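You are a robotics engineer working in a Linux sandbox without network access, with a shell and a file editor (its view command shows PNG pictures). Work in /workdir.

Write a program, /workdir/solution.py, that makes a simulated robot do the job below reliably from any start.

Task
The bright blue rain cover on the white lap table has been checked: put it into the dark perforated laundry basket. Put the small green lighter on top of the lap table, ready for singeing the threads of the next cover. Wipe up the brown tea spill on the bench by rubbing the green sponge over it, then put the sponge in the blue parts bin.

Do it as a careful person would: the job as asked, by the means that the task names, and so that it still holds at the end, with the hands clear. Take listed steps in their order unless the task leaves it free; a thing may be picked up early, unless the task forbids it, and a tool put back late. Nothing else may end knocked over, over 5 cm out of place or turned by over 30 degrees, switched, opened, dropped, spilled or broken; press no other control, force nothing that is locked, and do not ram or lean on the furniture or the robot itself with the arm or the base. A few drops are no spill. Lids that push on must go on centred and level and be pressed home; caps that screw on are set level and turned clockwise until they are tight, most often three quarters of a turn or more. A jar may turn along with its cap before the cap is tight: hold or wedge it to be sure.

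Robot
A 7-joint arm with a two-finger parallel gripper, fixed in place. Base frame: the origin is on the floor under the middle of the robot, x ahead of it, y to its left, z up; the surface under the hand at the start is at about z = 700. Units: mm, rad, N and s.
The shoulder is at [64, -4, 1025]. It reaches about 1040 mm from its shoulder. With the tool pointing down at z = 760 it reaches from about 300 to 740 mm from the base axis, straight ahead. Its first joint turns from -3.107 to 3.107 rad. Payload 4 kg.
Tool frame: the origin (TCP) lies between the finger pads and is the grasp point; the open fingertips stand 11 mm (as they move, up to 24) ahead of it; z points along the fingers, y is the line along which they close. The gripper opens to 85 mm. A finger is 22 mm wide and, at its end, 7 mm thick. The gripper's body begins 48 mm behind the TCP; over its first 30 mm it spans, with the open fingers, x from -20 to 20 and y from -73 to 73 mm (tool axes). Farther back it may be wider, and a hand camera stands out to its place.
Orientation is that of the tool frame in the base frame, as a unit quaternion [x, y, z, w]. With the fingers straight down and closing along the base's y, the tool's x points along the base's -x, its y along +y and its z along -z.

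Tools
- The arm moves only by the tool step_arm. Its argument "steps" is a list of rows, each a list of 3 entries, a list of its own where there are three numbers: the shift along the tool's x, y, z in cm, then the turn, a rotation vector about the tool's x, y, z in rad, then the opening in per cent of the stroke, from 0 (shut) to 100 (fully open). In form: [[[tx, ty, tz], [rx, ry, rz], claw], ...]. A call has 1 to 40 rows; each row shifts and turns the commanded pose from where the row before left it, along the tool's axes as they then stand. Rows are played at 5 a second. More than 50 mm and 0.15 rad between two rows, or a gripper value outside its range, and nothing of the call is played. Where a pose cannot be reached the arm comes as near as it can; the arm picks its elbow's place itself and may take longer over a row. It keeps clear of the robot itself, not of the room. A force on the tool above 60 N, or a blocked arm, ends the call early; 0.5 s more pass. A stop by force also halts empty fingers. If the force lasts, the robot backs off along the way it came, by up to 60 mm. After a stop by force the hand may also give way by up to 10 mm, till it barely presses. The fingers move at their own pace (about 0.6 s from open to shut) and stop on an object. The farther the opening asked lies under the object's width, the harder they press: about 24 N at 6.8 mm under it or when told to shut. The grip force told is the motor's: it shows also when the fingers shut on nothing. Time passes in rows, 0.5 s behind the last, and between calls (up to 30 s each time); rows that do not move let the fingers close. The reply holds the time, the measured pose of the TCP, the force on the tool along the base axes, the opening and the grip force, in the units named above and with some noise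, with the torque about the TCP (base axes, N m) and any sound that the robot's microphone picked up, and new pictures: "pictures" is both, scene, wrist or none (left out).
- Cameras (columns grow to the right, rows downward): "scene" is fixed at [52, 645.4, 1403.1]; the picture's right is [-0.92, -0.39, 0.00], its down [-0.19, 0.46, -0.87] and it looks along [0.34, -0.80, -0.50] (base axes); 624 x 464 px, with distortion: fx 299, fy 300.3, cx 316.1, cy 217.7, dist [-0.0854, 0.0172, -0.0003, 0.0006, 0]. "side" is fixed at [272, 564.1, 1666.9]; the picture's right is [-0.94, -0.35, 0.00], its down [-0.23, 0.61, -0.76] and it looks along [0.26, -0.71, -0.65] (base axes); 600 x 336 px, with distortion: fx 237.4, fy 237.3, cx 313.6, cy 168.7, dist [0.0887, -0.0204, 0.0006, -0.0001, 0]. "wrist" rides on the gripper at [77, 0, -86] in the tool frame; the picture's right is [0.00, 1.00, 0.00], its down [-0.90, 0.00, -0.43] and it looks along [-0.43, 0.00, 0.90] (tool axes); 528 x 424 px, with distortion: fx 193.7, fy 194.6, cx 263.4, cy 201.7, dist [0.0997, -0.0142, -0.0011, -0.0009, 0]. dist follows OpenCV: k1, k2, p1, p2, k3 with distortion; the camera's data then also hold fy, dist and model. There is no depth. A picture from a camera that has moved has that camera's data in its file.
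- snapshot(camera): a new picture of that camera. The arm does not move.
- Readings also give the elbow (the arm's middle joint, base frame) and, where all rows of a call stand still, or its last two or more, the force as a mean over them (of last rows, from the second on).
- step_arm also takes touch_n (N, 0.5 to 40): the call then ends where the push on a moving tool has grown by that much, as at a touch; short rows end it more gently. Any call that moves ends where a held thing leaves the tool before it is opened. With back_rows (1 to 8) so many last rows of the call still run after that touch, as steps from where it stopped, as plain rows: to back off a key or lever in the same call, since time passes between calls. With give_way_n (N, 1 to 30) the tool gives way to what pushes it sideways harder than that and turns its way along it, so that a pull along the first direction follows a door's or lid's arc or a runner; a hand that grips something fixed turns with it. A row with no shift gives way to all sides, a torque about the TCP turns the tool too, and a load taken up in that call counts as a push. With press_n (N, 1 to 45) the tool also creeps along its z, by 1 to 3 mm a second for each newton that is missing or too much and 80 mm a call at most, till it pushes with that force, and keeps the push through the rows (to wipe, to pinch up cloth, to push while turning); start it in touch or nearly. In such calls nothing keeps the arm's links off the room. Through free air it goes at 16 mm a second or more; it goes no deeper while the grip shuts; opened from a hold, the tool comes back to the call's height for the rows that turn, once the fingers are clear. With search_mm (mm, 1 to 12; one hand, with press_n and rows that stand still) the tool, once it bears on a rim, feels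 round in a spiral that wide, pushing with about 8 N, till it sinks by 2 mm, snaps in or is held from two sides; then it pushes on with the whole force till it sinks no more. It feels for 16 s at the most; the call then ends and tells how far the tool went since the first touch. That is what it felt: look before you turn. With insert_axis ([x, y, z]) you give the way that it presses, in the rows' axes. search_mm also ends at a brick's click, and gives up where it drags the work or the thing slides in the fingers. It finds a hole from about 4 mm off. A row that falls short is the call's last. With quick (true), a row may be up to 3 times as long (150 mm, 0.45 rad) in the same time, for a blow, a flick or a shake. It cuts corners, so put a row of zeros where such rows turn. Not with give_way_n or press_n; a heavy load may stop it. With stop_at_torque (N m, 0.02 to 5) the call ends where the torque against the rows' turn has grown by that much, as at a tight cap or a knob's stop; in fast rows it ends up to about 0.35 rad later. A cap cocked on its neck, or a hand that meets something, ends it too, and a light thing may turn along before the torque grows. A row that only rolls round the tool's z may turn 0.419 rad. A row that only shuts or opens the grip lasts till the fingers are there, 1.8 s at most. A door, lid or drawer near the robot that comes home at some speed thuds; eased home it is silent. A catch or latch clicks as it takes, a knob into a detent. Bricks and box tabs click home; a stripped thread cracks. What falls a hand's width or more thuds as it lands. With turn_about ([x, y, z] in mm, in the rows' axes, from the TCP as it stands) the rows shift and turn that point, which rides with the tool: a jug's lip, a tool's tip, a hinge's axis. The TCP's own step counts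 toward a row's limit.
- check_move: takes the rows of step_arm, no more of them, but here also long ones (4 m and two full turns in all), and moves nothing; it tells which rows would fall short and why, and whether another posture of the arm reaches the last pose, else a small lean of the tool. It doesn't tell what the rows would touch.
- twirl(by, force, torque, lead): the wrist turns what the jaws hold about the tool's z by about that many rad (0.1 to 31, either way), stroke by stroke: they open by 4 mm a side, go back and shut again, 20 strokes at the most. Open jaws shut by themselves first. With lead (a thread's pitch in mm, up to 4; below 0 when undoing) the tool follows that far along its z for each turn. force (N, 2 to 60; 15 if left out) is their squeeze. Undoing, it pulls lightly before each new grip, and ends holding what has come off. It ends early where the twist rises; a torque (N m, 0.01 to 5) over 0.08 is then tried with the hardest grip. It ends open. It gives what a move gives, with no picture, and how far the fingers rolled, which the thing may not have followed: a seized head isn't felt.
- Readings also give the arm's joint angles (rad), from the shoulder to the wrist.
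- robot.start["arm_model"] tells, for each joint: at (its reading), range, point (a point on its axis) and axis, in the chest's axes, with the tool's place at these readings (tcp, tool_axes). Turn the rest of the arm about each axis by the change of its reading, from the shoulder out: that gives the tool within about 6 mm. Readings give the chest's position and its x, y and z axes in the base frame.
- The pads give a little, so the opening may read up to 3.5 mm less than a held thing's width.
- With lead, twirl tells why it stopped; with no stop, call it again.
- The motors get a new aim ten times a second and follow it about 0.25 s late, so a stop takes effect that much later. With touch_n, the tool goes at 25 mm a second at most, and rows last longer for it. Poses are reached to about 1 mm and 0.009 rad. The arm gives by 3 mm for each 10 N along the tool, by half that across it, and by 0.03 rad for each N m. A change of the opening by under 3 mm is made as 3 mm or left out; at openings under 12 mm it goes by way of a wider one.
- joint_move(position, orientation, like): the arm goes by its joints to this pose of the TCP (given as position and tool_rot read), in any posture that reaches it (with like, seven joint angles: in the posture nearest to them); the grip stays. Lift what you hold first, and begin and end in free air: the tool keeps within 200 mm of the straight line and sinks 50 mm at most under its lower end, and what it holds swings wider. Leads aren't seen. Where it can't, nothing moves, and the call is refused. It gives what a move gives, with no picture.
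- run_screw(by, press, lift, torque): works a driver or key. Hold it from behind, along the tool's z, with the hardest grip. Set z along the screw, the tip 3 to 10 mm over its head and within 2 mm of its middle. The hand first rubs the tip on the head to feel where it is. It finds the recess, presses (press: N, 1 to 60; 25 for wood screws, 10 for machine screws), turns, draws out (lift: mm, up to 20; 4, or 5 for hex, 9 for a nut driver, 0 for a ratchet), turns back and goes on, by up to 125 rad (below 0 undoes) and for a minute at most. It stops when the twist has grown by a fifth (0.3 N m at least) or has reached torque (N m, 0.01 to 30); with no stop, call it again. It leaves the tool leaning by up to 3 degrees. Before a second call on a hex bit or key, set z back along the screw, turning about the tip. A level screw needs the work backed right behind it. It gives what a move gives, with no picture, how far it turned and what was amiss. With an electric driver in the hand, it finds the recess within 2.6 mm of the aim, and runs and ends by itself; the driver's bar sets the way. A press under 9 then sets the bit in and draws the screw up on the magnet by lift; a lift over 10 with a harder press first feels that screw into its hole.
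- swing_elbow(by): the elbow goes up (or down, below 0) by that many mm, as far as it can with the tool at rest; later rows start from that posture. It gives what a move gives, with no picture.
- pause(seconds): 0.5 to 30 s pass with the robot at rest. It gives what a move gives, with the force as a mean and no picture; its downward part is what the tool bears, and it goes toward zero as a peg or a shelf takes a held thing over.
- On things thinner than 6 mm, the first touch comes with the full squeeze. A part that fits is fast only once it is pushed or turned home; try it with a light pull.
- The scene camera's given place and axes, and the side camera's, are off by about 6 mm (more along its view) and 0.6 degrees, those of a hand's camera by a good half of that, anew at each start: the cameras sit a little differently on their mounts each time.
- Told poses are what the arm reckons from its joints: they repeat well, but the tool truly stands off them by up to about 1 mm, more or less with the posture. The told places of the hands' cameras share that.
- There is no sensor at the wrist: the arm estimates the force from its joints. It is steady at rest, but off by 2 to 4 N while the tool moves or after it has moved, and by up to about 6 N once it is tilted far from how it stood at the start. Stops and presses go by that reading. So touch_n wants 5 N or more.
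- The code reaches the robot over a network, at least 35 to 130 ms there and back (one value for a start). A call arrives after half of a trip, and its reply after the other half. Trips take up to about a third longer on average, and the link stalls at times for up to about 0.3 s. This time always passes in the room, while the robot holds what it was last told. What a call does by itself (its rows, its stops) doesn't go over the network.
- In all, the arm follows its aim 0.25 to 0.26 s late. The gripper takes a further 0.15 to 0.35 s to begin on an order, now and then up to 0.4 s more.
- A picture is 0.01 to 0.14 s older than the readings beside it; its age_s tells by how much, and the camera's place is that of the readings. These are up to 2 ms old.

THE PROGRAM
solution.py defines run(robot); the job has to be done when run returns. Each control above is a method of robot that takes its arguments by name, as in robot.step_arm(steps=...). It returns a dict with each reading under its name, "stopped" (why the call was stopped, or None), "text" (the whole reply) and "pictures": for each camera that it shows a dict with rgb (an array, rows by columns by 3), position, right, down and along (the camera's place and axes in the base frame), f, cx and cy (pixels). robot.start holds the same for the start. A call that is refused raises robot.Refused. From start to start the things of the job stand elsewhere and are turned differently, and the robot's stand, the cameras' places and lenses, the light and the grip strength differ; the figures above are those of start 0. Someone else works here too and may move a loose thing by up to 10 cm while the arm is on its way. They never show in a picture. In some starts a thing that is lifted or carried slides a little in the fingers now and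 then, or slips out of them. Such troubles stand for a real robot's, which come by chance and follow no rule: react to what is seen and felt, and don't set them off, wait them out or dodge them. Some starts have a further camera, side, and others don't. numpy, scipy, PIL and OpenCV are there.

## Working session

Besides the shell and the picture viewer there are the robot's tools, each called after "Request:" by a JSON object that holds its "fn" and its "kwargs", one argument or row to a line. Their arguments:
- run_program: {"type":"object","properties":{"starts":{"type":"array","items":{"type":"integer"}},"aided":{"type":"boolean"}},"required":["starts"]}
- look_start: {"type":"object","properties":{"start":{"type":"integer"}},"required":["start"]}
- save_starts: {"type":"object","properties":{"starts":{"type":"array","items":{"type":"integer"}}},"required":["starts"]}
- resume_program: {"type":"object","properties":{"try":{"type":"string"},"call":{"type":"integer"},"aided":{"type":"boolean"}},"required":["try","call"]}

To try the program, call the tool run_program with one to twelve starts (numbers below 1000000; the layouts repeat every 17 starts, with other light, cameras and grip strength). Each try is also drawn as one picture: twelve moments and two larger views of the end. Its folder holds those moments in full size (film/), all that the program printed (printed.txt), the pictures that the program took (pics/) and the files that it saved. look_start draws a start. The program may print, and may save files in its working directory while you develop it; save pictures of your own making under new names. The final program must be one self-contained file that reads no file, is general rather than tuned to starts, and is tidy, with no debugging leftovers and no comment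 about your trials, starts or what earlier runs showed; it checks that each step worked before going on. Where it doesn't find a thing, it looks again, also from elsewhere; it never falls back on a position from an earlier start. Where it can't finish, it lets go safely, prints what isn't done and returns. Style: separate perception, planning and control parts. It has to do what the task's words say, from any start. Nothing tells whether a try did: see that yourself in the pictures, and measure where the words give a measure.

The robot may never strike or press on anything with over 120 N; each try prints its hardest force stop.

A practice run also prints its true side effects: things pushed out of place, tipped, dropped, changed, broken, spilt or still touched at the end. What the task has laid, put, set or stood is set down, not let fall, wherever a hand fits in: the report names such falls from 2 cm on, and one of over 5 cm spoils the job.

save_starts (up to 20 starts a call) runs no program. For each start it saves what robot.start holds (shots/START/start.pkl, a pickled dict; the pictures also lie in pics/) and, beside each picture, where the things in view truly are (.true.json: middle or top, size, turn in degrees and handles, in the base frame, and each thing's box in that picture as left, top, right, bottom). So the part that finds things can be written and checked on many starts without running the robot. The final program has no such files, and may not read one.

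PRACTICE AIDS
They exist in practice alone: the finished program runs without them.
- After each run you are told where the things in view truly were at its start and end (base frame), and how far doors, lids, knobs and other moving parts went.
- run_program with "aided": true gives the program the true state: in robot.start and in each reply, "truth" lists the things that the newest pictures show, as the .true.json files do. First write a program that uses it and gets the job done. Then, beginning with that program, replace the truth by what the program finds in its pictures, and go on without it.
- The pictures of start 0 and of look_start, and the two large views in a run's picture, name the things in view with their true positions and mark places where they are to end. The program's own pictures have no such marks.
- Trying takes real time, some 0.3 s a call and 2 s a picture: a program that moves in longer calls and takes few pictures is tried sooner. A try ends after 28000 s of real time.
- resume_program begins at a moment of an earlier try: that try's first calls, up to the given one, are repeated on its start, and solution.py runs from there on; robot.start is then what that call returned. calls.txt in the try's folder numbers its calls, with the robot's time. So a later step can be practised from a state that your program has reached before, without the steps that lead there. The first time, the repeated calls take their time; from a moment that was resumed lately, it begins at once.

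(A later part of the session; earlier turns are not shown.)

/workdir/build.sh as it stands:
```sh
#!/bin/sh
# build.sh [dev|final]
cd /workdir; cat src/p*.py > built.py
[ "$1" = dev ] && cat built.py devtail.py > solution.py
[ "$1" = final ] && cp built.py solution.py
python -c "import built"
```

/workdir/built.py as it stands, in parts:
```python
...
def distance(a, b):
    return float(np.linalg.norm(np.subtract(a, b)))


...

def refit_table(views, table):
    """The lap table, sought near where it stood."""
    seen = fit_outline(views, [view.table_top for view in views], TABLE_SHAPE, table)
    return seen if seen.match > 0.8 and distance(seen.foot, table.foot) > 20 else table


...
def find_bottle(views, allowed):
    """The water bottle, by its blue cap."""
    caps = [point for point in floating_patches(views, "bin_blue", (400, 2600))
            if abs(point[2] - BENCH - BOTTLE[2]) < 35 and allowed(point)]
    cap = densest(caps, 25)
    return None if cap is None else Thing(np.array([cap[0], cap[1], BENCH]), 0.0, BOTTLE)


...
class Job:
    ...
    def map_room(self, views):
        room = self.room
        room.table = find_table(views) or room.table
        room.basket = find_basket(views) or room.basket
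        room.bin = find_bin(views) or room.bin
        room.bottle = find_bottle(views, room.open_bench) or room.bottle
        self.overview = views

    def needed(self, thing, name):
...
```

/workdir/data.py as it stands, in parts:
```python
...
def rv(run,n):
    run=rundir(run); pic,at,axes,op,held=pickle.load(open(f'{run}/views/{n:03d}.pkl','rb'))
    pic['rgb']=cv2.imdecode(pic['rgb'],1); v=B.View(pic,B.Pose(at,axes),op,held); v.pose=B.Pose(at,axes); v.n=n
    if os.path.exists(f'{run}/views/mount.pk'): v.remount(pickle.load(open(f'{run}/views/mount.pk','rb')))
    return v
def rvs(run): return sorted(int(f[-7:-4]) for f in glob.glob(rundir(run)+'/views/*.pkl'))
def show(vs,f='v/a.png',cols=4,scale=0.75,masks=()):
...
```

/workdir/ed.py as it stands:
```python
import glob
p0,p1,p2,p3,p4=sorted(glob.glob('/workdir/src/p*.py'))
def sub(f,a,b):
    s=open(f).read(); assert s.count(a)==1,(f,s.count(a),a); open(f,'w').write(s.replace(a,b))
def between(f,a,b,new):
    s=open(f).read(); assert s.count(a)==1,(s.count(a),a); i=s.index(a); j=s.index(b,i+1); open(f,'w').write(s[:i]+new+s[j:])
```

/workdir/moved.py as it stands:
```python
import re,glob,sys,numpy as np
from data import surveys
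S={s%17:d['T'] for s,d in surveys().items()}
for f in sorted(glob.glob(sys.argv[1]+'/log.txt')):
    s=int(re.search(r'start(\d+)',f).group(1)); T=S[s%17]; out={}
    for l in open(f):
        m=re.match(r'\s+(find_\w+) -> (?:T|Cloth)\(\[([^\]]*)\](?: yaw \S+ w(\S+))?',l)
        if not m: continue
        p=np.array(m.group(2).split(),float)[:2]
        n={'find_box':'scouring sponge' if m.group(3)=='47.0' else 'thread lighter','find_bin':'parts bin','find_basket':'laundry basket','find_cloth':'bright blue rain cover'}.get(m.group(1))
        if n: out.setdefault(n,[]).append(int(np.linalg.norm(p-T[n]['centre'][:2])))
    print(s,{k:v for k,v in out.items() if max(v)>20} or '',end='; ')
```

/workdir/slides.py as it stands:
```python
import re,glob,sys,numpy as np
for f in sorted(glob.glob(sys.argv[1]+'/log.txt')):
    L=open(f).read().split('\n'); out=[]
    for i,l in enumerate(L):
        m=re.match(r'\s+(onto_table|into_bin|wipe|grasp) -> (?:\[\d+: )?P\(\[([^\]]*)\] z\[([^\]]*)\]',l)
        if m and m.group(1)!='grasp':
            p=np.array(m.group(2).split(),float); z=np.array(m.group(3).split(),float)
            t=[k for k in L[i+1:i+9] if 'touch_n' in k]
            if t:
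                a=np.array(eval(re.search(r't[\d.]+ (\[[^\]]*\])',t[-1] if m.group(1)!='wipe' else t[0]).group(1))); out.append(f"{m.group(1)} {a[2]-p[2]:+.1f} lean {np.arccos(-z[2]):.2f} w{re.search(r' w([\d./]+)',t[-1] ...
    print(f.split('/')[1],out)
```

```bash
cd /workdir && python - <<'E'
from ed import *
sub(p4,'''        room.bottle = find_bottle(views, room.open_bench) or room.bottle
        return seen
''','''        room.bottle = if_moved(room.bottle, find_bottle(views, room.open_bench))
        return seen
''')
sub(p1,'''def refit_table(views, table):''','''def if_moved(known, glimpsed):
    """A mere glimpse of a thing counts only where it is clearly not at its known place."""
    moved = glimpsed and (known is None or distance(glimpsed.foot, known.foot) > 30)
    return glimpsed if moved else known


def refit_table(views, table):''')
sub(p1,"    return seen if seen.match > 0.8 and distance(seen.foot, table.foot) > 20 else table\n","    return if_moved(table, seen if seen.match > 0.8 else None)\n")
E
./build.sh dev
```

```text
(no output)
```

Request:
{"fn": "run_program", "kwargs": {
  "starts": [66,60,55,61,69,53,54,56,57,58,59,62]
}}

```text
start 66: the program ran to its end; ended at 183 s after 95 calls; force stops 0; side effects: none; picture: runs/012_start66/film.png
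truly, at the start (base frame, mm): bright blue rain cover middle [844.0, 433.0, 960.0], its own corners (two of the hem, then the upper outer ends) [[759.0, 520.0, 967.0], [753.0, 382.0, 959.0], [904.0, 280.0, 971.0], [949.0, 547.0, 959.0]], the middle of its top edge [933.0, 417.0, 953.0], 90% lying open; laundry basket middle [770.0, -265.0, 874.0], turned -90.0 degrees; thread lighter middle [324.0, 336.0, 706.0], turned -81.0 degrees; lap table top top [780.0, 330.0, 950.0], turned -90.0 degrees; scouring sponge middle [330.0, 20.0, 713.0]; parts bin middle [280.0, -206.0, 762.0], turned 166.0 degrees
truly, at the end (base frame, mm): bright blue rain cover middle [767.0, -276.0, 797.0], its own corners (two of the hem, then the upper outer ends) [[732.0, -261.0, 768.0], [697.0, -260.0, 852.0], [714.0, -262.0, 736.0], [821.0, -288.0, 736.0]], the middle of its top edge [806.0, -323.0, 782.0], 31% lying open; laundry basket middle [770.0, -265.0, 874.0], turned -90.0 degrees; thread lighter middle [729.0, 352.0, 956.0], turned -153.0 degrees; lap table top top [780.0, 330.0, 950.0], turned -90.0 degrees; scouring sponge middle [299.0, -212.0, 717.0]; parts bin middle [280.0, -206.0, 762.0], turned 166.0 degrees; bottle cap middle [508.0, -58.0, 891.0], turned 110.0 degrees; water bottle middle [508.0, -58.0, 799.0], turned 110.0 degrees
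truly, parts that move: right folding leg turns from 0 (shut) to 96 (open) degrees: -0 at the start, -0 to -0 on the way, -0 at the end; left folding leg turns from 0 (shut) to 96 (open) degrees: -0 at the start, -0 to -0 on the way, 0 at the end
The job is done.

start 60: the program ran to its end; ended at 339 s after 200 calls; force stops 0; side effects: none; picture: runs/012_start60/film.png
truly, at the start (base frame, mm): bright blue rain cover middle [844.0, 383.0, 960.0], its own corners (two of the hem, then the upper outer ends) [[759.0, 470.0, 967.0], [753.0, 332.0, 959.0], [904.0, 230.0, 971.0], [949.0, 497.0, 959.0]], the middle of its top edge [933.0, 367.0, 953.0], 90% lying open; laundry basket middle [770.0, -315.0, 874.0], turned -90.0 degrees; thread lighter middle [266.0, 266.0, 706.0], turned 10.0 degrees; lap table top top [780.0, 280.0, 950.0], turned -90.0 degrees; scouring sponge middle [330.0, -30.0, 713.0]; parts bin middle [272.0, -251.0, 762.0], turned 154.0 degrees; bottle cap middle [508.0, -108.0, 891.0], turned 110.0 degrees
truly, at the end (base frame, mm): bright blue rain cover middle [763.0, -330.0, 784.0], its own corners (two of the hem, then the upper outer ends) [[750.0, -264.0, 761.0], [711.0, -377.0, 811.0], [729.0, -312.0, 759.0], [810.0, -361.0, 755.0]], the middle of its top edge [748.0, -378.0, 777.0], 32% lying open; laundry basket middle [770.0, -315.0, 874.0], turned -90.0 degrees; thread lighter middle [525.0, 218.0, 710.0], turned 11.0 degrees; lap table top top [780.0, 280.0, 950.0], turned -90.0 degrees; scouring sponge middle [288.0, -261.0, 717.0]; parts bin middle [272.0, -251.0, 762.0], turned 154.0 degrees; bottle cap middle [508.0, -108.0, 891.0], turned 110.0 degrees; water bottle middle [508.0, -108.0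, 799.0], turned 110.0 degrees
truly, parts that move: left folding leg turns from 0 (shut) to 96 (open) degrees: -0 at the start, -0 to -0 on the way, 0 at the end; right folding leg turns from 0 (shut) to 96 (open) degrees: -0 at the start, -0 to -0 on the way, -0 at the end
Could not put the lighter on the lap table at try 1: the lighter is not in sight
Could not put the lighter on the lap table at try 2: stopped in row 20: the held thing left the tool
Could not put the lighter on the lap table at try 3: the lighter is not in sight
Could not put the lighter on the lap table at try 4: the lighter is not in sight
Could not put the lighter on the lap table at try 5: the lighter is not in sight
Could not put the lighter on the lap table at try 6: the lighter is not in sight
Not done: put the lighter on the lap table

start 55: the program ran to its end; ended at 186 s after 96 calls; force stops 0; side effects: none; picture: runs/012_start55/film.png
truly, at the start (base frame, mm): bright blue rain cover middle [844.0, 383.0, 960.0], its own corners (two of the hem, then the upper outer ends) [[759.0, 470.0, 967.0], [753.0, 332.0, 959.0], [904.0, 230.0, 971.0], [949.0, 497.0, 959.0]], the middle of its top edge [933.0, 367.0, 953.0], 90% lying open; laundry basket middle [770.0, -315.0, 874.0], turned -90.0 degrees; thread lighter middle [323.0, 552.0, 706.0], turned -80.0 degrees; lap table top top [780.0, 280.0, 950.0], turned -90.0 degrees; scouring sponge middle [330.0, -30.0, 713.0]; parts bin middle [347.0, -303.0, 762.0], turned -165.0 degrees; bottle cap middle [508.0, -108.0, 891.0], turned 110.0 degrees
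truly, at the end (base frame, mm): bright blue rain cover middle [771.0, -303.0, 785.0], its own corners (two of the hem, then the upper outer ends) [[821.0, -249.0, 761.0], [717.0, -254.0, 827.0], [716.0, -332.0, 739.0], [759.0, -317.0, 772.0]], the middle of its top edge [829.0, -348.0, 781.0], 31% lying open; laundry basket middle [770.0, -315.0, 874.0], turned -90.0 degrees; thread lighter middle [757.0, 300.0, 956.0], turned -157.0 degrees; lap table top top [780.0, 280.0, 950.0], turned -90.0 degrees; scouring sponge middle [369.0, -298.0, 717.0]; parts bin middle [347.0, -303.0, 762.0], turned -165.0 degrees; bottle cap middle [508.0, -108.0, 891.0], turned 110.0 degrees; water bottle middle [508.0, -108.0, 799.0], turned 110.0 degrees
truly, parts that move: left folding leg turns from 0 (shut) to 96 (open) degrees: -0 at the start, -0 to -0 on the way, -0 at the end; right folding leg turns from 0 (shut) to 96 (open) degrees: -0 at the start, -0 to -0 on the way, -0 at the end
The job is done.

start 61: the program ran to its end; ended at 209 s after 109 calls; force stops 0; side effects: none; picture: runs/012_start61/film.png
truly, at the start (base frame, mm): bright blue rain cover middle [844.0, 383.0, 960.0], its own corners (two of the hem, then the upper outer ends) [[759.0, 470.0, 967.0], [753.0, 332.0, 959.0], [904.0, 230.0, 971.0], [949.0, 497.0, 959.0]], the middle of its top edge [933.0, 367.0, 953.0], 90% lying open; laundry basket middle [770.0, -315.0, 874.0], turned -90.0 degrees; thread lighter middle [394.0, 384.0, 706.0], turned -176.0 degrees; lap table top top [780.0, 280.0, 950.0], turned -90.0 degrees; scouring sponge middle [330.0, -30.0, 713.0]; parts bin middle [315.0, -284.0, 762.0], turned -136.0 degrees; bottle cap middle [508.0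, -108.0, 891.0], turned 110.0 degrees
truly, at the end (base frame, mm): bright blue rain cover middle [737.0, -348.0, 785.0], its own corners (two of the hem, then the upper outer ends) [[701.0, -292.0, 767.0], [697.0, -401.0, 817.0], [709.0, -295.0, 739.0], [805.0, -347.0, 751.0]], the middle of its top edge [760.0, -396.0, 770.0], 33% lying open; laundry basket middle [770.0, -315.0, 874.0], turned -90.0 degrees; thread lighter middle [731.0, 314.0, 956.0], turned -156.0 degrees; lap table top top [780.0, 280.0, 950.0], turned -90.0 degrees; scouring sponge middle [301.0, -298.0, 717.0]; parts bin middle [315.0, -284.0, 762.0], turned -136.0 degrees; bottle cap middle [508.0, -108.0, 891.0], turned 110.0 degrees; water bottle middle [508.0, -108.0, 799.0], turned 110.0 degrees
truly, parts that move: left folding leg turns from 0 (shut) to 96 (open) degrees: -0 at the start, -0 to -0 on the way, 0 at the end; right folding leg turns from 0 (shut) to 96 (open) degrees: -0 at the start, -0 to -0 on the way, -0 at the end
Could not put the lighter on the lap table at try 1: stopped in row 23: the held thing left the tool
The job is done.

start 69: the program ran to its end; ended at 191 s after 95 calls; force stops 0; side effects: none; picture: runs/012_start69/film.png
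truly, at the start (base frame, mm): bright blue rain cover middle [894.0, 433.0, 960.0], its own corners (two of the hem, then the upper outer ends) [[809.0, 519.0, 967.0], [803.0, 382.0, 959.0], [954.0, 280.0, 971.0], [999.0, 547.0, 959.0]], the middle of its top edge [983.0, 417.0, 953.0], 90% lying open; laundry basket middle [820.0, -265.0, 874.0], turned -90.0 degrees; thread lighter middle [248.0, 181.0, 706.0], turned 102.0 degrees; lap table top top [830.0, 330.0, 950.0], turned -90.0 degrees; scouring sponge middle [380.0, 20.0, 713.0]; parts bin middle [360.0, -147.0, 762.0], turned 98.0 degrees; bottle cap middle [558.0, -58.0, 891.0], turned 110.0 degrees
truly, at the end (base frame, mm): bright blue rain cover middle [793.0, -284.0, 781.0], its own corners (two of the hem, then the upper outer ends) [[744.0, -237.0, 753.0], [732.0, -287.0, 838.0], [769.0, -255.0, 747.0], [885.0, -263.0, 733.0]], the middle of its top edge [847.0, -337.0, 785.0], 39% lying open; laundry basket middle [820.0, -265.0, 874.0], turned -90.0 degrees; thread lighter middle [776.0, 232.0, 956.0], turned 18.0 degrees; lap table top top [830.0, 330.0, 950.0], turned -90.0 degrees; scouring sponge middle [363.0, -160.0, 717.0]; parts bin middle [360.0, -147.0, 762.0], turned 98.0 degrees; bottle cap middle [558.0, -58.0, 891.0], turned 110.0 degrees; water bottle middle [558.0, -58.0, 799.0], turned 110.0 degrees
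truly, parts that move: right folding leg turns from 0 (shut) to 96 (open) degrees: -0 at the start, -0 to -0 on the way, -0 at the end; left folding leg turns from 0 (shut) to 96 (open) degrees: -0 at the start, -0 to -0 on the way, -0 at the end
The job is done.

start 53: the program ran to its end; ended at 190 s after 95 calls; force stops 0; side effects: none; picture: runs/012_start53/film.png
truly, at the start (base frame, mm): bright blue rain cover middle [844.0, 183.0, 960.0], its own corners (two of the hem, then the upper outer ends) [[759.0, 269.0, 967.0], [753.0, 132.0, 959.0], [904.0, 30.0, 971.0], [949.0, 297.0, 959.0]], the middle of its top edge [933.0, 167.0, 953.0], 90% lying open; laundry basket middle [770.0, -515.0, 874.0], turned -90.0 degrees; thread lighter middle [323.0, 367.0, 706.0], turned -77.0 degrees; lap table top top [780.0, 80.0, 950.0], turned -90.0 degrees; scouring sponge middle [330.0, -230.0, 713.0]; parts bin middle [317.0, -449.0, 762.0], turned -41.0 degrees; bottle cap middle [508.0, -308.0, 891.0], turned 110.0 degrees
truly, at the end (base frame, mm): bright blue rain cover middle [742.0, -497.0, 789.0], its own corners (two of the hem, then the upper outer ends) [[764.0, -404.0, 769.0], [668.0, -494.0, 800.0], [716.0, -511.0, 733.0], [773.0, -536.0, 771.0]], the middle of its top edge [794.0, -571.0, 814.0], 37% lying open; laundry basket middle [770.0, -515.0, 874.0], turned -90.0 degrees; thread lighter middle [807.0, 100.0, 956.0], turned -173.0 degrees; lap table top top [780.0, 80.0, 950.0], turned -90.0 degrees; scouring sponge middle [334.0, -458.0, 717.0]; parts bin middle [317.0, -449.0, 762.0], turned -41.0 degrees
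truly, parts that move: left folding leg turns from 0 (shut) to 96 (open) degrees: -0 at the start, -0 to -0 on the way, 0 at the end; right folding leg turns from 0 (shut) to 96 (open) degrees: -0 at the start, -0 to -0 on the way, -0 at the end
The job is done.

start 54: the program ran to its end; ended at 211 s after 109 calls; force stops 0; side effects: none; picture: runs/012_start54/film.png
truly, at the start (base frame, mm): bright blue rain cover middle [844.0, 83.0, 960.0], its own corners (two of the hem, then the upper outer ends) [[759.0, 170.0, 967.0], [753.0, 32.0, 959.0], [904.0, -70.0, 971.0], [949.0, 197.0, 959.0]], the middle of its top edge [933.0, 67.0, 953.0], 90% lying open; laundry basket middle [770.0, -615.0, 874.0], turned -90.0 degrees; thread lighter middle [345.0, -48.0, 706.0], turned -87.0 degrees; lap table top top [780.0, -20.0, 950.0], turned -90.0 degrees; scouring sponge middle [330.0, -330.0, 713.0]; parts bin middle [296.0, -549.0, 762.0], turned 31.0 degrees
truly, at the end (base frame, mm): bright blue rain cover middle [753.0, -571.0, 780.0], its own corners (two of the hem, then the upper outer ends) [[763.0, -553.0, 732.0], [698.0, -504.0, 789.0], [709.0, -661.0, 746.0], [755.0, -608.0, 752.0]], the middle of its top edge [823.0, -624.0, 783.0], 39% lying open; laundry basket middle [770.0, -615.0, 874.0], turned -90.0 degrees; thread lighter middle [739.0, -5.0, 956.0], turned -12.0 degrees; lap table top top [780.0, -20.0, 950.0], turned -90.0 degrees; scouring sponge middle [282.0, -556.0, 717.0]; parts bin middle [296.0, -549.0, 762.0], turned 31.0 degrees
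truly, parts that move: left folding leg turns from 0 (shut) to 96 (open) degrees: -0 at the start, -0 to -0 on the way, -0 at the end; right folding leg turns from 0 (shut) to 96 (open) degrees: -0 at the start, -0 to -0 on the way, -0 at the end
Could not put the lighter on the lap table at try 1: stopped in row 26: the held thing left the tool
The job is done.

start 56: the program ran to its end; ended at 199 s after 96 calls; force stops 0; side effects: none; picture: runs/012_start56/film.png
truly, at the start (base frame, mm): bright blue rain cover middle [844.0, 183.0, 960.0], its own corners (two of the hem, then the upper outer ends) [[759.0, 269.0, 967.0], [753.0, 132.0, 959.0], [904.0, 30.0, 971.0], [949.0, 297.0, 959.0]], the middle of its top edge [933.0, 167.0, 953.0], 90% lying open; laundry basket middle [770.0, -515.0, 874.0], turned -90.0 degrees; thread lighter middle [322.0, 266.0, 706.0], turned -13.0 degrees; lap table top top [780.0, 80.0, 950.0], turned -90.0 degrees; scouring sponge middle [330.0, -230.0, 713.0]; parts bin middle [288.0, -398.0, 762.0], turned -119.0 degrees
truly, at the end (base frame, mm): bright blue rain cover middle [735.0, -491.0, 786.0], its own corners (two of the hem, then the upper outer ends) [[713.0, -442.0, 760.0], [695.0, -433.0, 805.0], [724.0, -509.0, 739.0], [804.0, -458.0, 752.0]], the middle of its top edge [800.0, -537.0, 769.0], 34% lying open; laundry basket middle [770.0, -515.0, 874.0], turned -90.0 degrees; thread lighter middle [792.0, 101.0, 956.0], turned 8.0 degrees; lap table top top [780.0, 80.0, 950.0], turned -90.0 degrees; scouring sponge middle [280.0, -412.0, 717.0]; parts bin middle [288.0, -398.0, 762.0], turned -119.0 degrees
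truly, parts that move: left folding leg turns from 0 (shut) to 96 (open) degrees: -0 at the start, -0 to 0.1 on the way, 0.1 at the end; right folding leg turns from 0 (shut) to 96 (open) degrees: -0 at the start, -0 to -0 on the way, -0 at the end
The job is done.

start 57: the program ran to its end; ended at 185 s after 95 calls; force stops 0; side effects: none; picture: runs/012_start57/film.png
truly, at the start (base frame, mm): bright blue rain cover middle [844.0, 183.0, 960.0], its own corners (two of the hem, then the upper outer ends) [[759.0, 269.0, 967.0], [753.0, 132.0, 959.0], [904.0, 30.0, 971.0], [949.0, 297.0, 959.0]], the middle of its top edge [933.0, 167.0, 953.0], 90% lying open; laundry basket middle [770.0, -515.0, 874.0], turned -90.0 degrees; thread lighter middle [441.0, 208.0, 706.0], turned -85.0 degrees; lap table top top [780.0, 80.0, 950.0], turned -90.0 degrees; scouring sponge middle [330.0, -230.0, 713.0]; parts bin middle [312.0, -400.0, 762.0], turned 71.0 degrees
truly, at the end (base frame, mm): bright blue rain cover middle [725.0, -493.0, 778.0], its own corners (two of the hem, then the upper outer ends) [[675.0, -465.0, 755.0], [656.0, -452.0, 791.0], [719.0, -490.0, 736.0], [806.0, -471.0, 746.0]], the middle of its top edge [790.0, -559.0, 788.0], 42% lying open; laundry basket middle [770.0, -515.0, 874.0], turned -90.0 degrees; thread lighter middle [809.0, 103.0, 956.0], turned -173.0 degrees; lap table top top [780.0, 80.0, 950.0], turned -90.0 degrees; scouring sponge middle [308.0, -413.0, 717.0]; parts bin middle [312.0, -400.0, 762.0], turned 71.0 degrees
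truly, parts that move: left folding leg turns from 0 (shut) to 96 (open) degrees: -0 at the start, -0 to -0 on the way, -0 at the end; right folding leg turns from 0 (shut) to 96 (open) degrees: -0 at the start, -0 to -0 on the way, -0 at the end
The job is done.

start 58: the program ran to its end; ended at 188 s after 95 calls; force stops 0; side effects: none; picture: runs/012_start58/film.png
truly, at the start (base frame, mm): bright blue rain cover middle [844.0, 283.0, 960.0], its own corners (two of the hem, then the upper outer ends) [[759.0, 369.0, 967.0], [753.0, 232.0, 959.0], [904.0, 130.0, 971.0], [949.0, 397.0, 959.0]], the middle of its top edge [933.0, 267.0, 953.0], 90% lying open; laundry basket middle [770.0, -415.0, 874.0], turned -90.0 degrees; thread lighter middle [280.0, 294.0, 706.0], turned 154.0 degrees; lap table top top [780.0, 180.0, 950.0], turned -90.0 degrees; scouring sponge middle [330.0, -130.0, 713.0]; parts bin middle [265.0, -280.0, 762.0], turned 26.0 degrees; bottle cap middle [508.0, -208.0, 891.0], turned 110.0 degrees
truly, at the end (base frame, mm): bright blue rain cover middle [791.0, -421.0, 785.0], its own corners (two of the hem, then the upper outer ends) [[766.0, -398.0, 772.0], [723.0, -439.0, 805.0], [767.0, -417.0, 744.0], [856.0, -434.0, 718.0]], the middle of its top edge [830.0, -493.0, 794.0], 36% lying open; laundry basket middle [770.0, -415.0, 874.0], turned -90.0 degrees; thread lighter middle [789.0, 203.0, 956.0], turned -164.0 degrees; lap table top top [781.0, 180.0, 950.0], turned -90.0 degrees; scouring sponge middle [281.0, -272.0, 717.0]; parts bin middle [265.0, -280.0, 762.0], turned 26.0 degrees; bottle cap middle [508.0, -208.0, 891.0], turned 110.0 degrees
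truly, parts that move: left folding leg turns from 0 (shut) to 96 (open) degrees: -0 at the start, -0 to 0.2 on the way, 0.2 at the end; right folding leg turns from 0 (shut) to 96 (open) degrees: -0 at the start, -0 to -0 on the way, 0 at the end
The job is done.

start 59: the program ran to its end; ended at 194 s after 95 calls; force stops 0; side effects: none; picture: runs/012_start59/film.png
truly, at the start (base frame, mm): bright blue rain cover middle [844.0, 283.0, 960.0], its own corners (two of the hem, then the upper outer ends) [[759.0, 369.0, 967.0], [753.0, 232.0, 959.0], [904.0, 130.0, 971.0], [949.0, 397.0, 959.0]], the middle of its top edge [933.0, 267.0, 953.0], 90% lying open; laundry basket middle [770.0, -415.0, 874.0], turned -90.0 degrees; thread lighter middle [201.0, 403.0, 706.0], turned -105.0 degrees; lap table top top [780.0, 180.0, 950.0], turned -90.0 degrees; scouring sponge middle [330.0, -130.0, 713.0]; parts bin middle [278.0, -324.0, 762.0], turned 60.0 degrees; bottle cap middle [508.0, -208.0, 891.0], turned 110.0 degrees
truly, at the end (base frame, mm): bright blue rain cover middle [776.0, -413.0, 784.0], its own corners (two of the hem, then the upper outer ends) [[755.0, -359.0, 750.0], [716.0, -413.0, 793.0], [696.0, -458.0, 741.0], [840.0, -429.0, 723.0]], the middle of its top edge [813.0, -493.0, 789.0], 41% lying open; laundry basket middle [770.0, -415.0, 874.0], turned -90.0 degrees; thread lighter middle [808.0, 207.0, 956.0], turned -164.0 degrees; lap table top top [780.0, 180.0, 950.0], turned -90.0 degrees; scouring sponge middle [270.0, -336.0, 717.0]; parts bin middle [278.0, -324.0, 762.0], turned 60.0 degrees; bottle cap middle [508.0, -208.0, 891.0], turned 110.0 degrees
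truly, parts that move: left folding leg turns from 0 (shut) to 96 (open) degrees: -0 at the start, -0 to 0.1 on the way, 0.1 at the end; right folding leg turns from 0 (shut) to 96 (open) degrees: -0 at the start, -0 to -0 on the way, -0 at the end
The job is done.

start 62: the program ran to its end; ended at 189 s after 95 calls; force stops 0; side effects: none; picture: runs/012_start62/film.png
truly, at the start (base frame, mm): bright blue rain cover middle [844.0, 183.0, 960.0], its own corners (two of the hem, then the upper outer ends) [[759.0, 269.0, 967.0], [753.0, 132.0, 959.0], [904.0, 30.0, 971.0], [949.0, 297.0, 959.0]], the middle of its top edge [933.0, 167.0, 953.0], 90% lying open; laundry basket middle [770.0, -515.0, 874.0], turned -90.0 degrees; thread lighter middle [382.0, 71.0, 706.0], turned -162.0 degrees; lap table top top [780.0, 80.0, 950.0], turned -90.0 degrees; scouring sponge middle [330.0, -230.0, 713.0]; parts bin middle [294.0, -475.0, 762.0], turned 65.0 degrees
truly, at the end (base frame, mm): bright blue rain cover middle [720.0, -489.0, 782.0], its own corners (two of the hem, then the upper outer ends) [[713.0, -430.0, 759.0], [667.0, -515.0, 778.0], [703.0, -493.0, 738.0], [791.0, -509.0, 743.0]], the middle of its top edge [731.0, -563.0, 784.0], 34% lying open; laundry basket middle [770.0, -515.0, 874.0], turned -90.0 degrees; thread lighter middle [782.0, 99.0, 956.0], turned -172.0 degrees; lap table top top [780.0, 80.0, 950.0], turned -90.0 degrees; scouring sponge middle [287.0, -492.0, 717.0]; parts bin middle [294.0, -475.0, 762.0], turned 65.0 degrees
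truly, parts that move: left folding leg turns from 0 (shut) to 96 (open) degrees: -0 at the start, -0 to 0.1 on the way, 0.1 at the end; right folding leg turns from 0 (shut) to 96 (open) degrees: -0 at the start, -0 to -0 on the way, -0 at the end
The job is done.
```

```bash
cd /workdir; grep -n "find_box\|PRINT\|held thing\|green_within\|grasp" runs/012_start60/log.txt | cut -c1-200; grep -A12 "cover_on_rim" runs/012_start60/log.txt | cut -c1-140; python -c "
from data import *
print(rvs(60))"
```

```text
53:  find_box -> T([275.7 265.  700. ] yaw 10 w24.0 m0.79) (0.7s)
55:  grasp -> P([271.1 264.1 728.9] z[ 0.29  0.05 -0.96] x[0.94 0.17 0.3 ]) (0.1s)
58:  find_box -> T([275.8 265.2 700. ] yaw 10 w24.0 m0.87) (0.0s)
59:  grasp -> P([271.1 264.3 728.9] z[ 0.29  0.05 -0.96] x[0.94 0.17 0.3 ]) (0.1s)
62:  find_box -> T([275.7 265.3 700. ] yaw 10 w24.0 m0.87) (0.0s)
63:  grasp -> P([271.1 264.5 728.9] z[ 0.29  0.05 -0.96] x[0.94 0.17 0.3 ]) (0.1s)
70:  grasp -> P([271.1 264.5 728.9] z[ 0.29  0.05 -0.96] x[0.94 0.17 0.3 ]) (0.1s)
73:  find_box -> None (0.0s)
74:  grasp -> P([271.1 264.5 728.9] z[ 0.29  0.05 -0.96] x[0.94 0.17 0.3 ]) (0.1s)
77:  find_box -> None (0.0s)
78:PRINT Could not put the lighter on the lap table at try 1: the lighter is not in sight
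105:  MARGIN green_within 0.00
106:  green_within -> False (0.0s)
107:  find_box -> T([297.  175.6 700. ] yaw 9 w24.0 m0.77) (0.8s)
109:  grasp -> P([295.4 175.4 727.7] z[ 0.1   0.02 -1.  ] x[0.98 0.15 0.1 ]) (0.1s)
112:  find_box -> T([296.1 175.8 700. ] yaw 7 w24.0 m0.90) (0.0s)
113:  grasp -> P([294.5 175.6 727.7] z[ 0.1   0.01 -1.  ] x[0.99 0.12 0.1 ]) (0.1s)
116:  find_box -> T([296.9 175.1 700. ] yaw 8 w24.0 m0.87) (0.0s)
117:  grasp -> P([295.3 174.8 727.7] z[ 0.1   0.01 -1.  ] x[0.99 0.13 0.1 ]) (0.1s)
126:#81 step_arm 25 {} t145.9 [563.1, 216.5, 1016.0] F[-0.1, -1.2, -0.1] w0.0/20.5 q[ 0.38  0.53 -0.07  1.25  0.06  1.27 -0.23] ['heard: thud', 'stopped in row 20: the held thing left the tool; the co
127:PRINT Could not put the lighter on the lap table at try 2: stopped in row 20: the held thing left the tool
154:  MARGIN green_within 0.00
155:  green_within -> False (0.0s)
156:  find_box -> None (0.6s)
157:  find_box -> None (0.4s)
158:PRINT Could not put the lighter on the lap table at try 3: the lighter is not in sight
183:  MARGIN green_within 0.00
184:  green_within -> False (0.0s)
185:  find_box -> None (0.8s)
186:  find_box -> None (0.4s)
187:PRINT Could not put the lighter on the lap table at try 4: the lighter is not in sight
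212:  MARGIN green_within 0.00
213:  green_within -> False (0.0s)
214:  find_box -> None (0.6s)
215:  find_box -> None (0.4s)
216:PRINT Could not put the lighter on the lap table at try 5: the lighter is not in sight
241:  MARGIN green_within 0.00
242:  green_within -> False (0.0s)
243:  find_box -> None (0.7s)
244:  find_box -> None (0.4s)
245:PRINT Could not put the lighter on the lap table at try 6: the lighter is not in sight
252:  find_box -> T([332.5 -31.8 700. ] yaw 27 w47.0 m0.97) (0.2s)
260:  grasp -> P([332.5 -31.8 732.1] z[-0. -0. -1.] x[ 0.89  0.45 -0.  ]) (0.1s)
263:  find_box -> T([332.8 -30.9 700. ] yaw 29 w47.0 m0.96) (0.0s)
264:  grasp -> P([332.8 -30.9 732.1] z[-0. -0. -1.] x[ 0.88  0.48 -0.  ]) (0.1s)
267:  find_box -> T([332.6 -30.9 700. ] yaw 28 w47.0 m0.95) (0.0s)
268:  grasp -> P([332.6 -30.9 732.1] z[-0. -0. -1.] x[ 0.88  0.47 -0.  ]) (0.1s)
304:  MARGIN green_within 3159.00
305:  green_within -> True (0.0s)
307:PRINT Not done: put the lighter on the lap table
  cover_on_rim -> False (0.0s)
  find_box -> T([275.7 265.  700. ] yaw 10 w24.0 m0.79) (0.7s)
#37 step_arm 3 {} t80.5 [613.0, -313.0, 1180.7] F[0.3, 0.4, 1.1] w48.0/0.1 q[-0.56  0.58 -0.06  0.69 -0.01  1.52  0.1 ] ['mean force: [0.27,
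  grasp -> P([271.1 264.1 728.9] z[ 0.29  0.05 -0.96] x[0.94 0.17 0.3 ]) (0.1s)
#38 step_arm 30 {} t87.2 [269.5, 263.9, 871.0] F[1.2, 0.3, 1.2] w48.0/0.0 q[ 0.92  0.27 -0.24  2.31  0.7   0.49 -1.57] 
#39 snapshot
  find_box -> T([275.8 265.2 700. ] yaw 10 w24.0 m0.87) (0.0s)
  grasp -> P([271.1 264.3 728.9] z[ 0.29  0.05 -0.96] x[0.94 0.17 0.3 ]) (0.1s)
#40 step_arm 4 {} t89.1 [271.4, 264.4, 783.6] F[1.2, 0.1, 1.1] w48.0/0.1 q[ 1.33  0.54  0.29  2.42  1.32  0.09 -2.22] 
#41 snapshot
  find_box -> T([275.7 265.3 700. ] yaw 10 w24.0 m0.87) (0.0s)
  grasp -> P([271.1 264.5 728.9] z[ 0.29  0.05 -0.96] x[0.94 0.17 0.3 ]) (0.1s)
#42 step_arm 2 {} t90.4 [270.9, 264.7, 756.3] F[1.1, -0.7, 1.3] w48.0/0.1 q[ 1.63  0.73  0.72  2.44  1.18 -0.23 -2.11] 
[2, 4, 6, 8, 10, 12, 14, 17, 19, 21, 23, 28, 34, 36, 39, 41, 44, 47, 49, 54, 56, 58, 60, 62, 64, 66, 68, 70, 73, 75, 78, 86, 88, 90, 92, 94, 96, 98, 100, 102, 105, 107, 109, 111, 113, 115, 117, 119, 121, 124, 126, 128, 130, 132, 134, 136, 138, 140, 143, 145, 147, 149, 151, 153, 155, 157, 159, 161, 163, 165, 167, 170, 172, 175, 184, 186, 188, 190, 192, 197, 199]
```

```bash
cd /workdir && grep -h "MARGIN" runs/012*/log.txt | sort -k2,2 -k3,3n | awk '{a[$2]=a[$2]" "$3} END{for(k in a) print k, a[k]}'; for s in 61 54; do grep "held thing" runs/012_start$s/log.txt | head -1 | cut -c1-220; done; python slides.py 'runs/012*'; python moved.py 'runs/012*'
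```

```text
green_within  0.00 0.00 0.00 0.00 0.00 1152.00 1287.00 1296.00 1296.00 1323.00 1332.00 1350.00 1368.00 1395.00 1395.00 1431.00 3141.00 3159.00 3168.00 3177.00 3186.00 3186.00 3222.00 3222.00 3240.00 3258.00 3267.00 3294.00
cloth_is_there  0.91 0.91 0.91 0.92 0.92 0.92 0.92 0.92 0.93 0.93 0.93 0.94 0.99 1.00 1.00 1.00 1.00 1.00 1.00 1.00 1.00 1.00 1.00 1.00
box_is_there  0.00 1.00 1.00 1.00 1.00 1.00 1.00 1.00 1.00 1.00 1.00 1.00 1.00 1.00 1.00 1.00 1.00 1.00 1.00 1.00 1.00 1.00 1.00 1.00 1.00
#47 step_arm 23 {} t97.9 [740.3, 295.6, 1020.4] F[-0.5, -1.7, 3.5] w0.0/28.4 q[ 0.34  0.95 -0.29  0.5   0.26  1.41 -0.08] ['stopped in row 23: the held thing left the tool; the commanded pose is now the measured one']
#47 step_arm 26 {} t98.2 [783.3, 0.8, 1018.6] F[-1.6, -0.9, 0.0] w0.0/24.8 q[-0.02  0.87 -0.06  0.65  0.06  1.33 -0.06] ['stopped in row 26: the held thing left the tool; the commanded pose is now the measured one']
012_start53 ['onto_table -0.4 lean 0.32 w24.0/36.6', 'wipe -0.7 lean 0.00 w28.1/6.5', 'into_bin -1.9 lean 0.14 w28.1/6.0']
012_start54 ['wipe +1.0 lean 0.00 w28.4/6.9', 'into_bin -3.3 lean 0.14 w28.0/6.9']
012_start55 ['onto_table +0.0 lean 0.32 w24.0/37.1', 'wipe +1.4 lean 0.00 w26.0/6.9', 'into_bin -2.6 lean 0.14 w26.0/6.8']
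012_start56 ['onto_table +0.5 lean 0.28 w23.9/38.6', 'wipe +1.9 lean 0.00 w28.1/6.2', 'into_bin -2.0 lean 0.14 w27.1/6.5']
012_start57 ['onto_table +0.0 lean 0.32 w23.9/40.7', 'wipe -0.2 lean 0.00 w28.4/6.2', 'into_bin -3.7 lean 0.14 w28.4/6.6']
012_start58 ['onto_table +3.4 lean 0.28 w24.1/45.2', 'wipe -0.8 lean 0.20 w28.0/5.8', 'into_bin -3.9 lean 0.00 w28.0/5.7']
012_start59 ['onto_table +0.3 lean 0.28 w24.0/39.6', 'wipe +2.4 lean 0.00 w26.0/6.7', 'into_bin -0.8 lean 0.14 w27.6/6.3']
012_start60 ['wipe +1.2 lean 0.00 w27.6/6.0', 'into_bin -2.0 lean 0.14 w27.6/6.3']
012_start61 ['wipe +1.6 lean 0.00 w27.9/6.4', 'into_bin -2.1 lean 0.14 w27.9/6.5']
012_start62 ['onto_table +0.5 lean 0.20 w24.0/33.8', 'wipe +1.6 lean 0.00 w27.6/6.5', 'into_bin -2.6 lean 0.14 w27.6/6.6']
012_start66 ['onto_table +0.1 lean 0.28 w23.9/38.2', 'wipe -0.4 lean 0.00 w28.4/6.3', 'into_bin -1.5 lean 0.14 w28.4/6.2']
012_start69 ['onto_table +5.9 lean 0.28 w24.0/23.0', 'wipe +2.4 lean 0.00 w29.1/5.8', 'into_bin -3.5 lean 0.14 w29.1/5.8']
53 ; 54 ; 55 ; 56 ; 57 ; 58 ; 59 ; 60 {'thread lighter': [9, 9, 9, 95, 95, 96]}; 61 ; 62 ; 66 ; 69 ; 
```

```bash
cd /workdir && python - <<'E'
from data import *
vs=[rv(60,n) for n in (41,44,47,49)]+[rv(60,n) for n in (86,88,105,107)]
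show(vs,masks=['leaf_green'],cols=4,scale=0.75)
E
```

```text
(no output)
```

View /workdir/v/a.png

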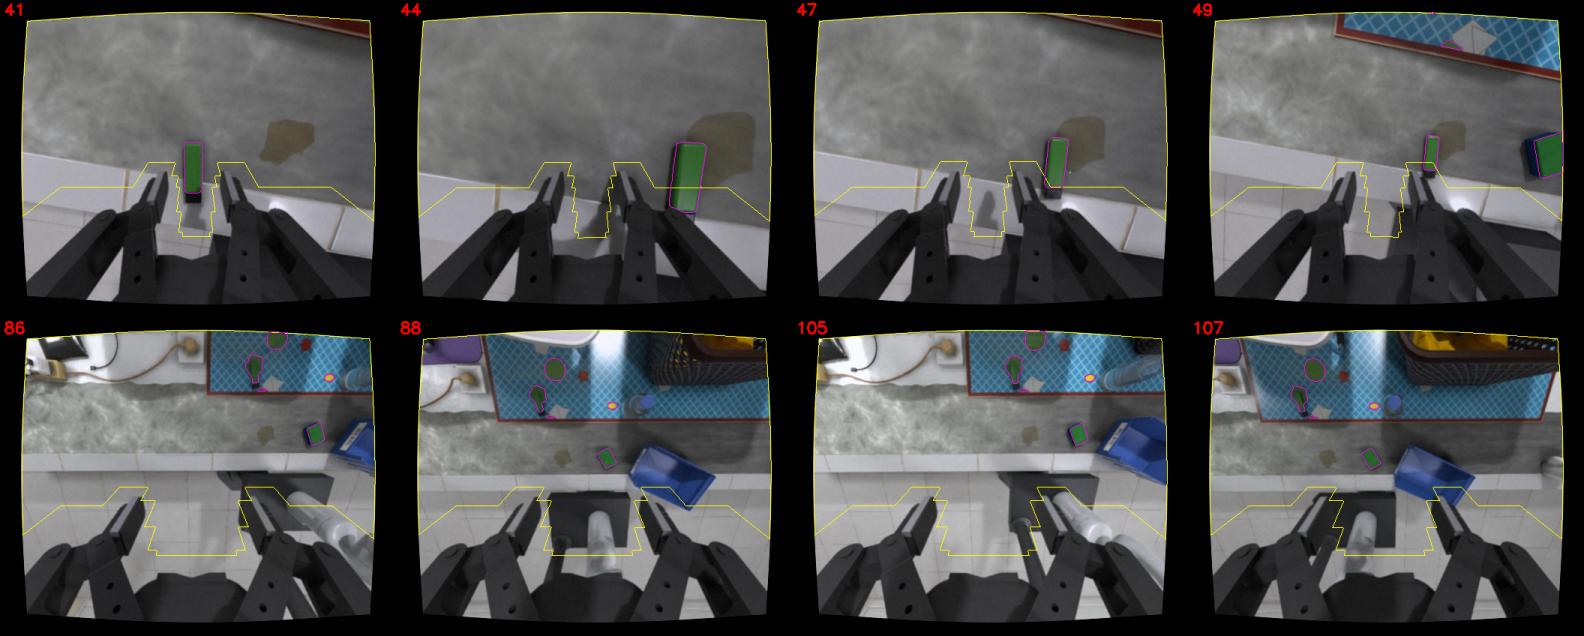

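```bash
cd /workdir && ls && wc -l src/*.py && cat build.sh && cat src/p0_head.py
```

```text
__pycache__
build.sh
built.py
collect.py
crop.py
data.py
devlib.py
devtail.py
ed.py
fuzz.py
mount.pkl
moved.py
pics
runs
sheet.py
shots
slides.py
solution.py
src
start0
summ.py
sv.py
t1.py
t10.py
t11.py
t12.py
t13.py
t14.py
t15.py
t16.py
t17.py
t2.py
t3.py
t4.py
t5.py
t6.py
t7.py
t8.py
t9.py
v
vis.py
  128 src/p0_head.py
  536 src/p1_perception.py
  405 src/p2_planning.py
   91 src/p3_control.py
  365 src/p4_job.py
 1525 total
#!/bin/sh
# build.sh [dev|final]
cd /workdir; cat src/p*.py > built.py
[ "$1" = dev ] && cat built.py devtail.py > solution.py
[ "$1" = final ] && cp built.py solution.py
python -c "import built"
"""Stow the rain cover, lay the lighter on the lap table, wipe the spill, bin the sponge.

Four parts: perception (pictures -> places of things), planning (places -> hand poses and
paths), control (poses -> calls to the robot) and the job, which ties them together.
Lengths are in mm, angles in rad, and everything is in the robot's base frame.
"""
import itertools
from contextlib import suppress
from dataclasses import dataclass, replace
from functools import cached_property

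import cv2
import numpy as np
from scipy.ndimage import binary_fill_holes
from scipy.optimize import least_squares, minimize
from scipy.spatial.transform import Rotation

BENCH = 700.0
UP = np.array([0.0, 0.0, 1.0])

# Length, width and height of the things of the job.
TABLE = (600.0, 400.0, 250.0)
BASKET = (442.0, 422.0, 344.0)
BASKET_FOOT = (308.0, 283.0)
BIN = (235.0, 150.0, 125.0)
BOTTLE = (66.0, 66.0, 195.0)
LIGHTER_HEAD = 13.0


@dataclass(frozen=True)
class Look:
    """One way in which a small thing can lie, and how it then appears from above."""
    colour: str
    size: tuple
    painted: float      # the upper share of its height that has the colour
    hue: tuple          # in degrees
    likelihood: float = 1.0


@dataclass(frozen=True)
class Kind:
    """A small thing: how to know it and how to hold it."""
    name: str
    looks: tuple
    doubtful: float     # the match below which a blob is not taken for it
    black_head: bool
    squeeze: float      # the opening to ask for, as a share of its width
    tip_gap: float      # the fingertips' height over the floor in a grip
    lean: float         # the lean of the hand that suits its later use


LIGHTER = Kind("lighter", (Look("leaf_green", (68.0, 24.0, 12.0), 1.0, (103, 120)),
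                           Look("leaf_green", (68.0, 12.0, 24.0), 1.0, (103, 120), 0.85)),
               doubtful=0.5, black_head=True, squeeze=0.0, tip_gap=3.0, lean=0.3)
SPONGE = Kind("sponge", (Look("leaf_green", (70.0, 47.0, 26.0), 0.35, (120, 140)),
                         Look("bin_blue", (70.0, 47.0, 26.0), 0.7, (190, 240), 0.85)),
              doubtful=0.62, black_head=False, squeeze=0.56, tip_gap=9.0, lean=0.0)


class Setback(Exception):
    """A step went wrong in a way that a fresh look and another go may mend."""


def heading(angle):
    return np.array([np.cos(angle), np.sin(angle), 0.0])


def turn(axis, angle):
    return Rotation.from_rotvec(np.asarray(axis, float) * angle).as_matrix()


def distance(a, b):
    return float(np.linalg.norm(np.subtract(a, b)))


def wrap(angle, period=2 * np.pi):
    return (angle + period / 2) % period - period / 2


def fingertip_reach(opening):
    """How far the fingertips stand ahead of the TCP at this opening."""
    return float(np.interp(opening, [0, 24, 45, 65, 85], [24.0, 23.5, 21.5, 17.5, 11.0]))


@dataclass
class Pose:
    """The place of the TCP, and the tool's axes as columns."""
    at: np.ndarray
    axes: np.ndarray

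    def to_base(self, points):
        return np.asarray(points, float) @ self.axes.T + self.at

    def raised(self, height):
        return Pose(self.at + height * UP, self.axes)

    def turn_to(self, other):
        """The rotation vector, in this pose's axes, that leads to the other's axes."""
        return Rotation.from_matrix(self.axes.T @ other.axes).as_rotvec()


def pose_of(reading):
    return Pose(np.array(reading["position"], float), Rotation.from_quat(reading["tool_rot"]).as_matrix())


@dataclass
class Thing:
    """An upright box: the middle of its foot, the heading of its length, and its size."""
    foot: np.ndarray
    yaw: float
    size: tuple
    match: float = 1.0

    @property
    def top(self):
        return self.foot[2] + self.size[2]

    def to_base(self, points):
        return np.asarray(points, float) @ turn(UP, self.yaw).T + self.foot

    def to_own(self, points):
        return (np.asarray(points, float) - self.foot) @ turn(UP, self.yaw)

    def inset(self, points):
        """How far the points lie inside the footprint (below zero outside it)."""
        own = np.abs(self.to_own(points)[..., :2])
        return (np.array(self.size[:2]) / 2 - own).min(axis=-1)
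```

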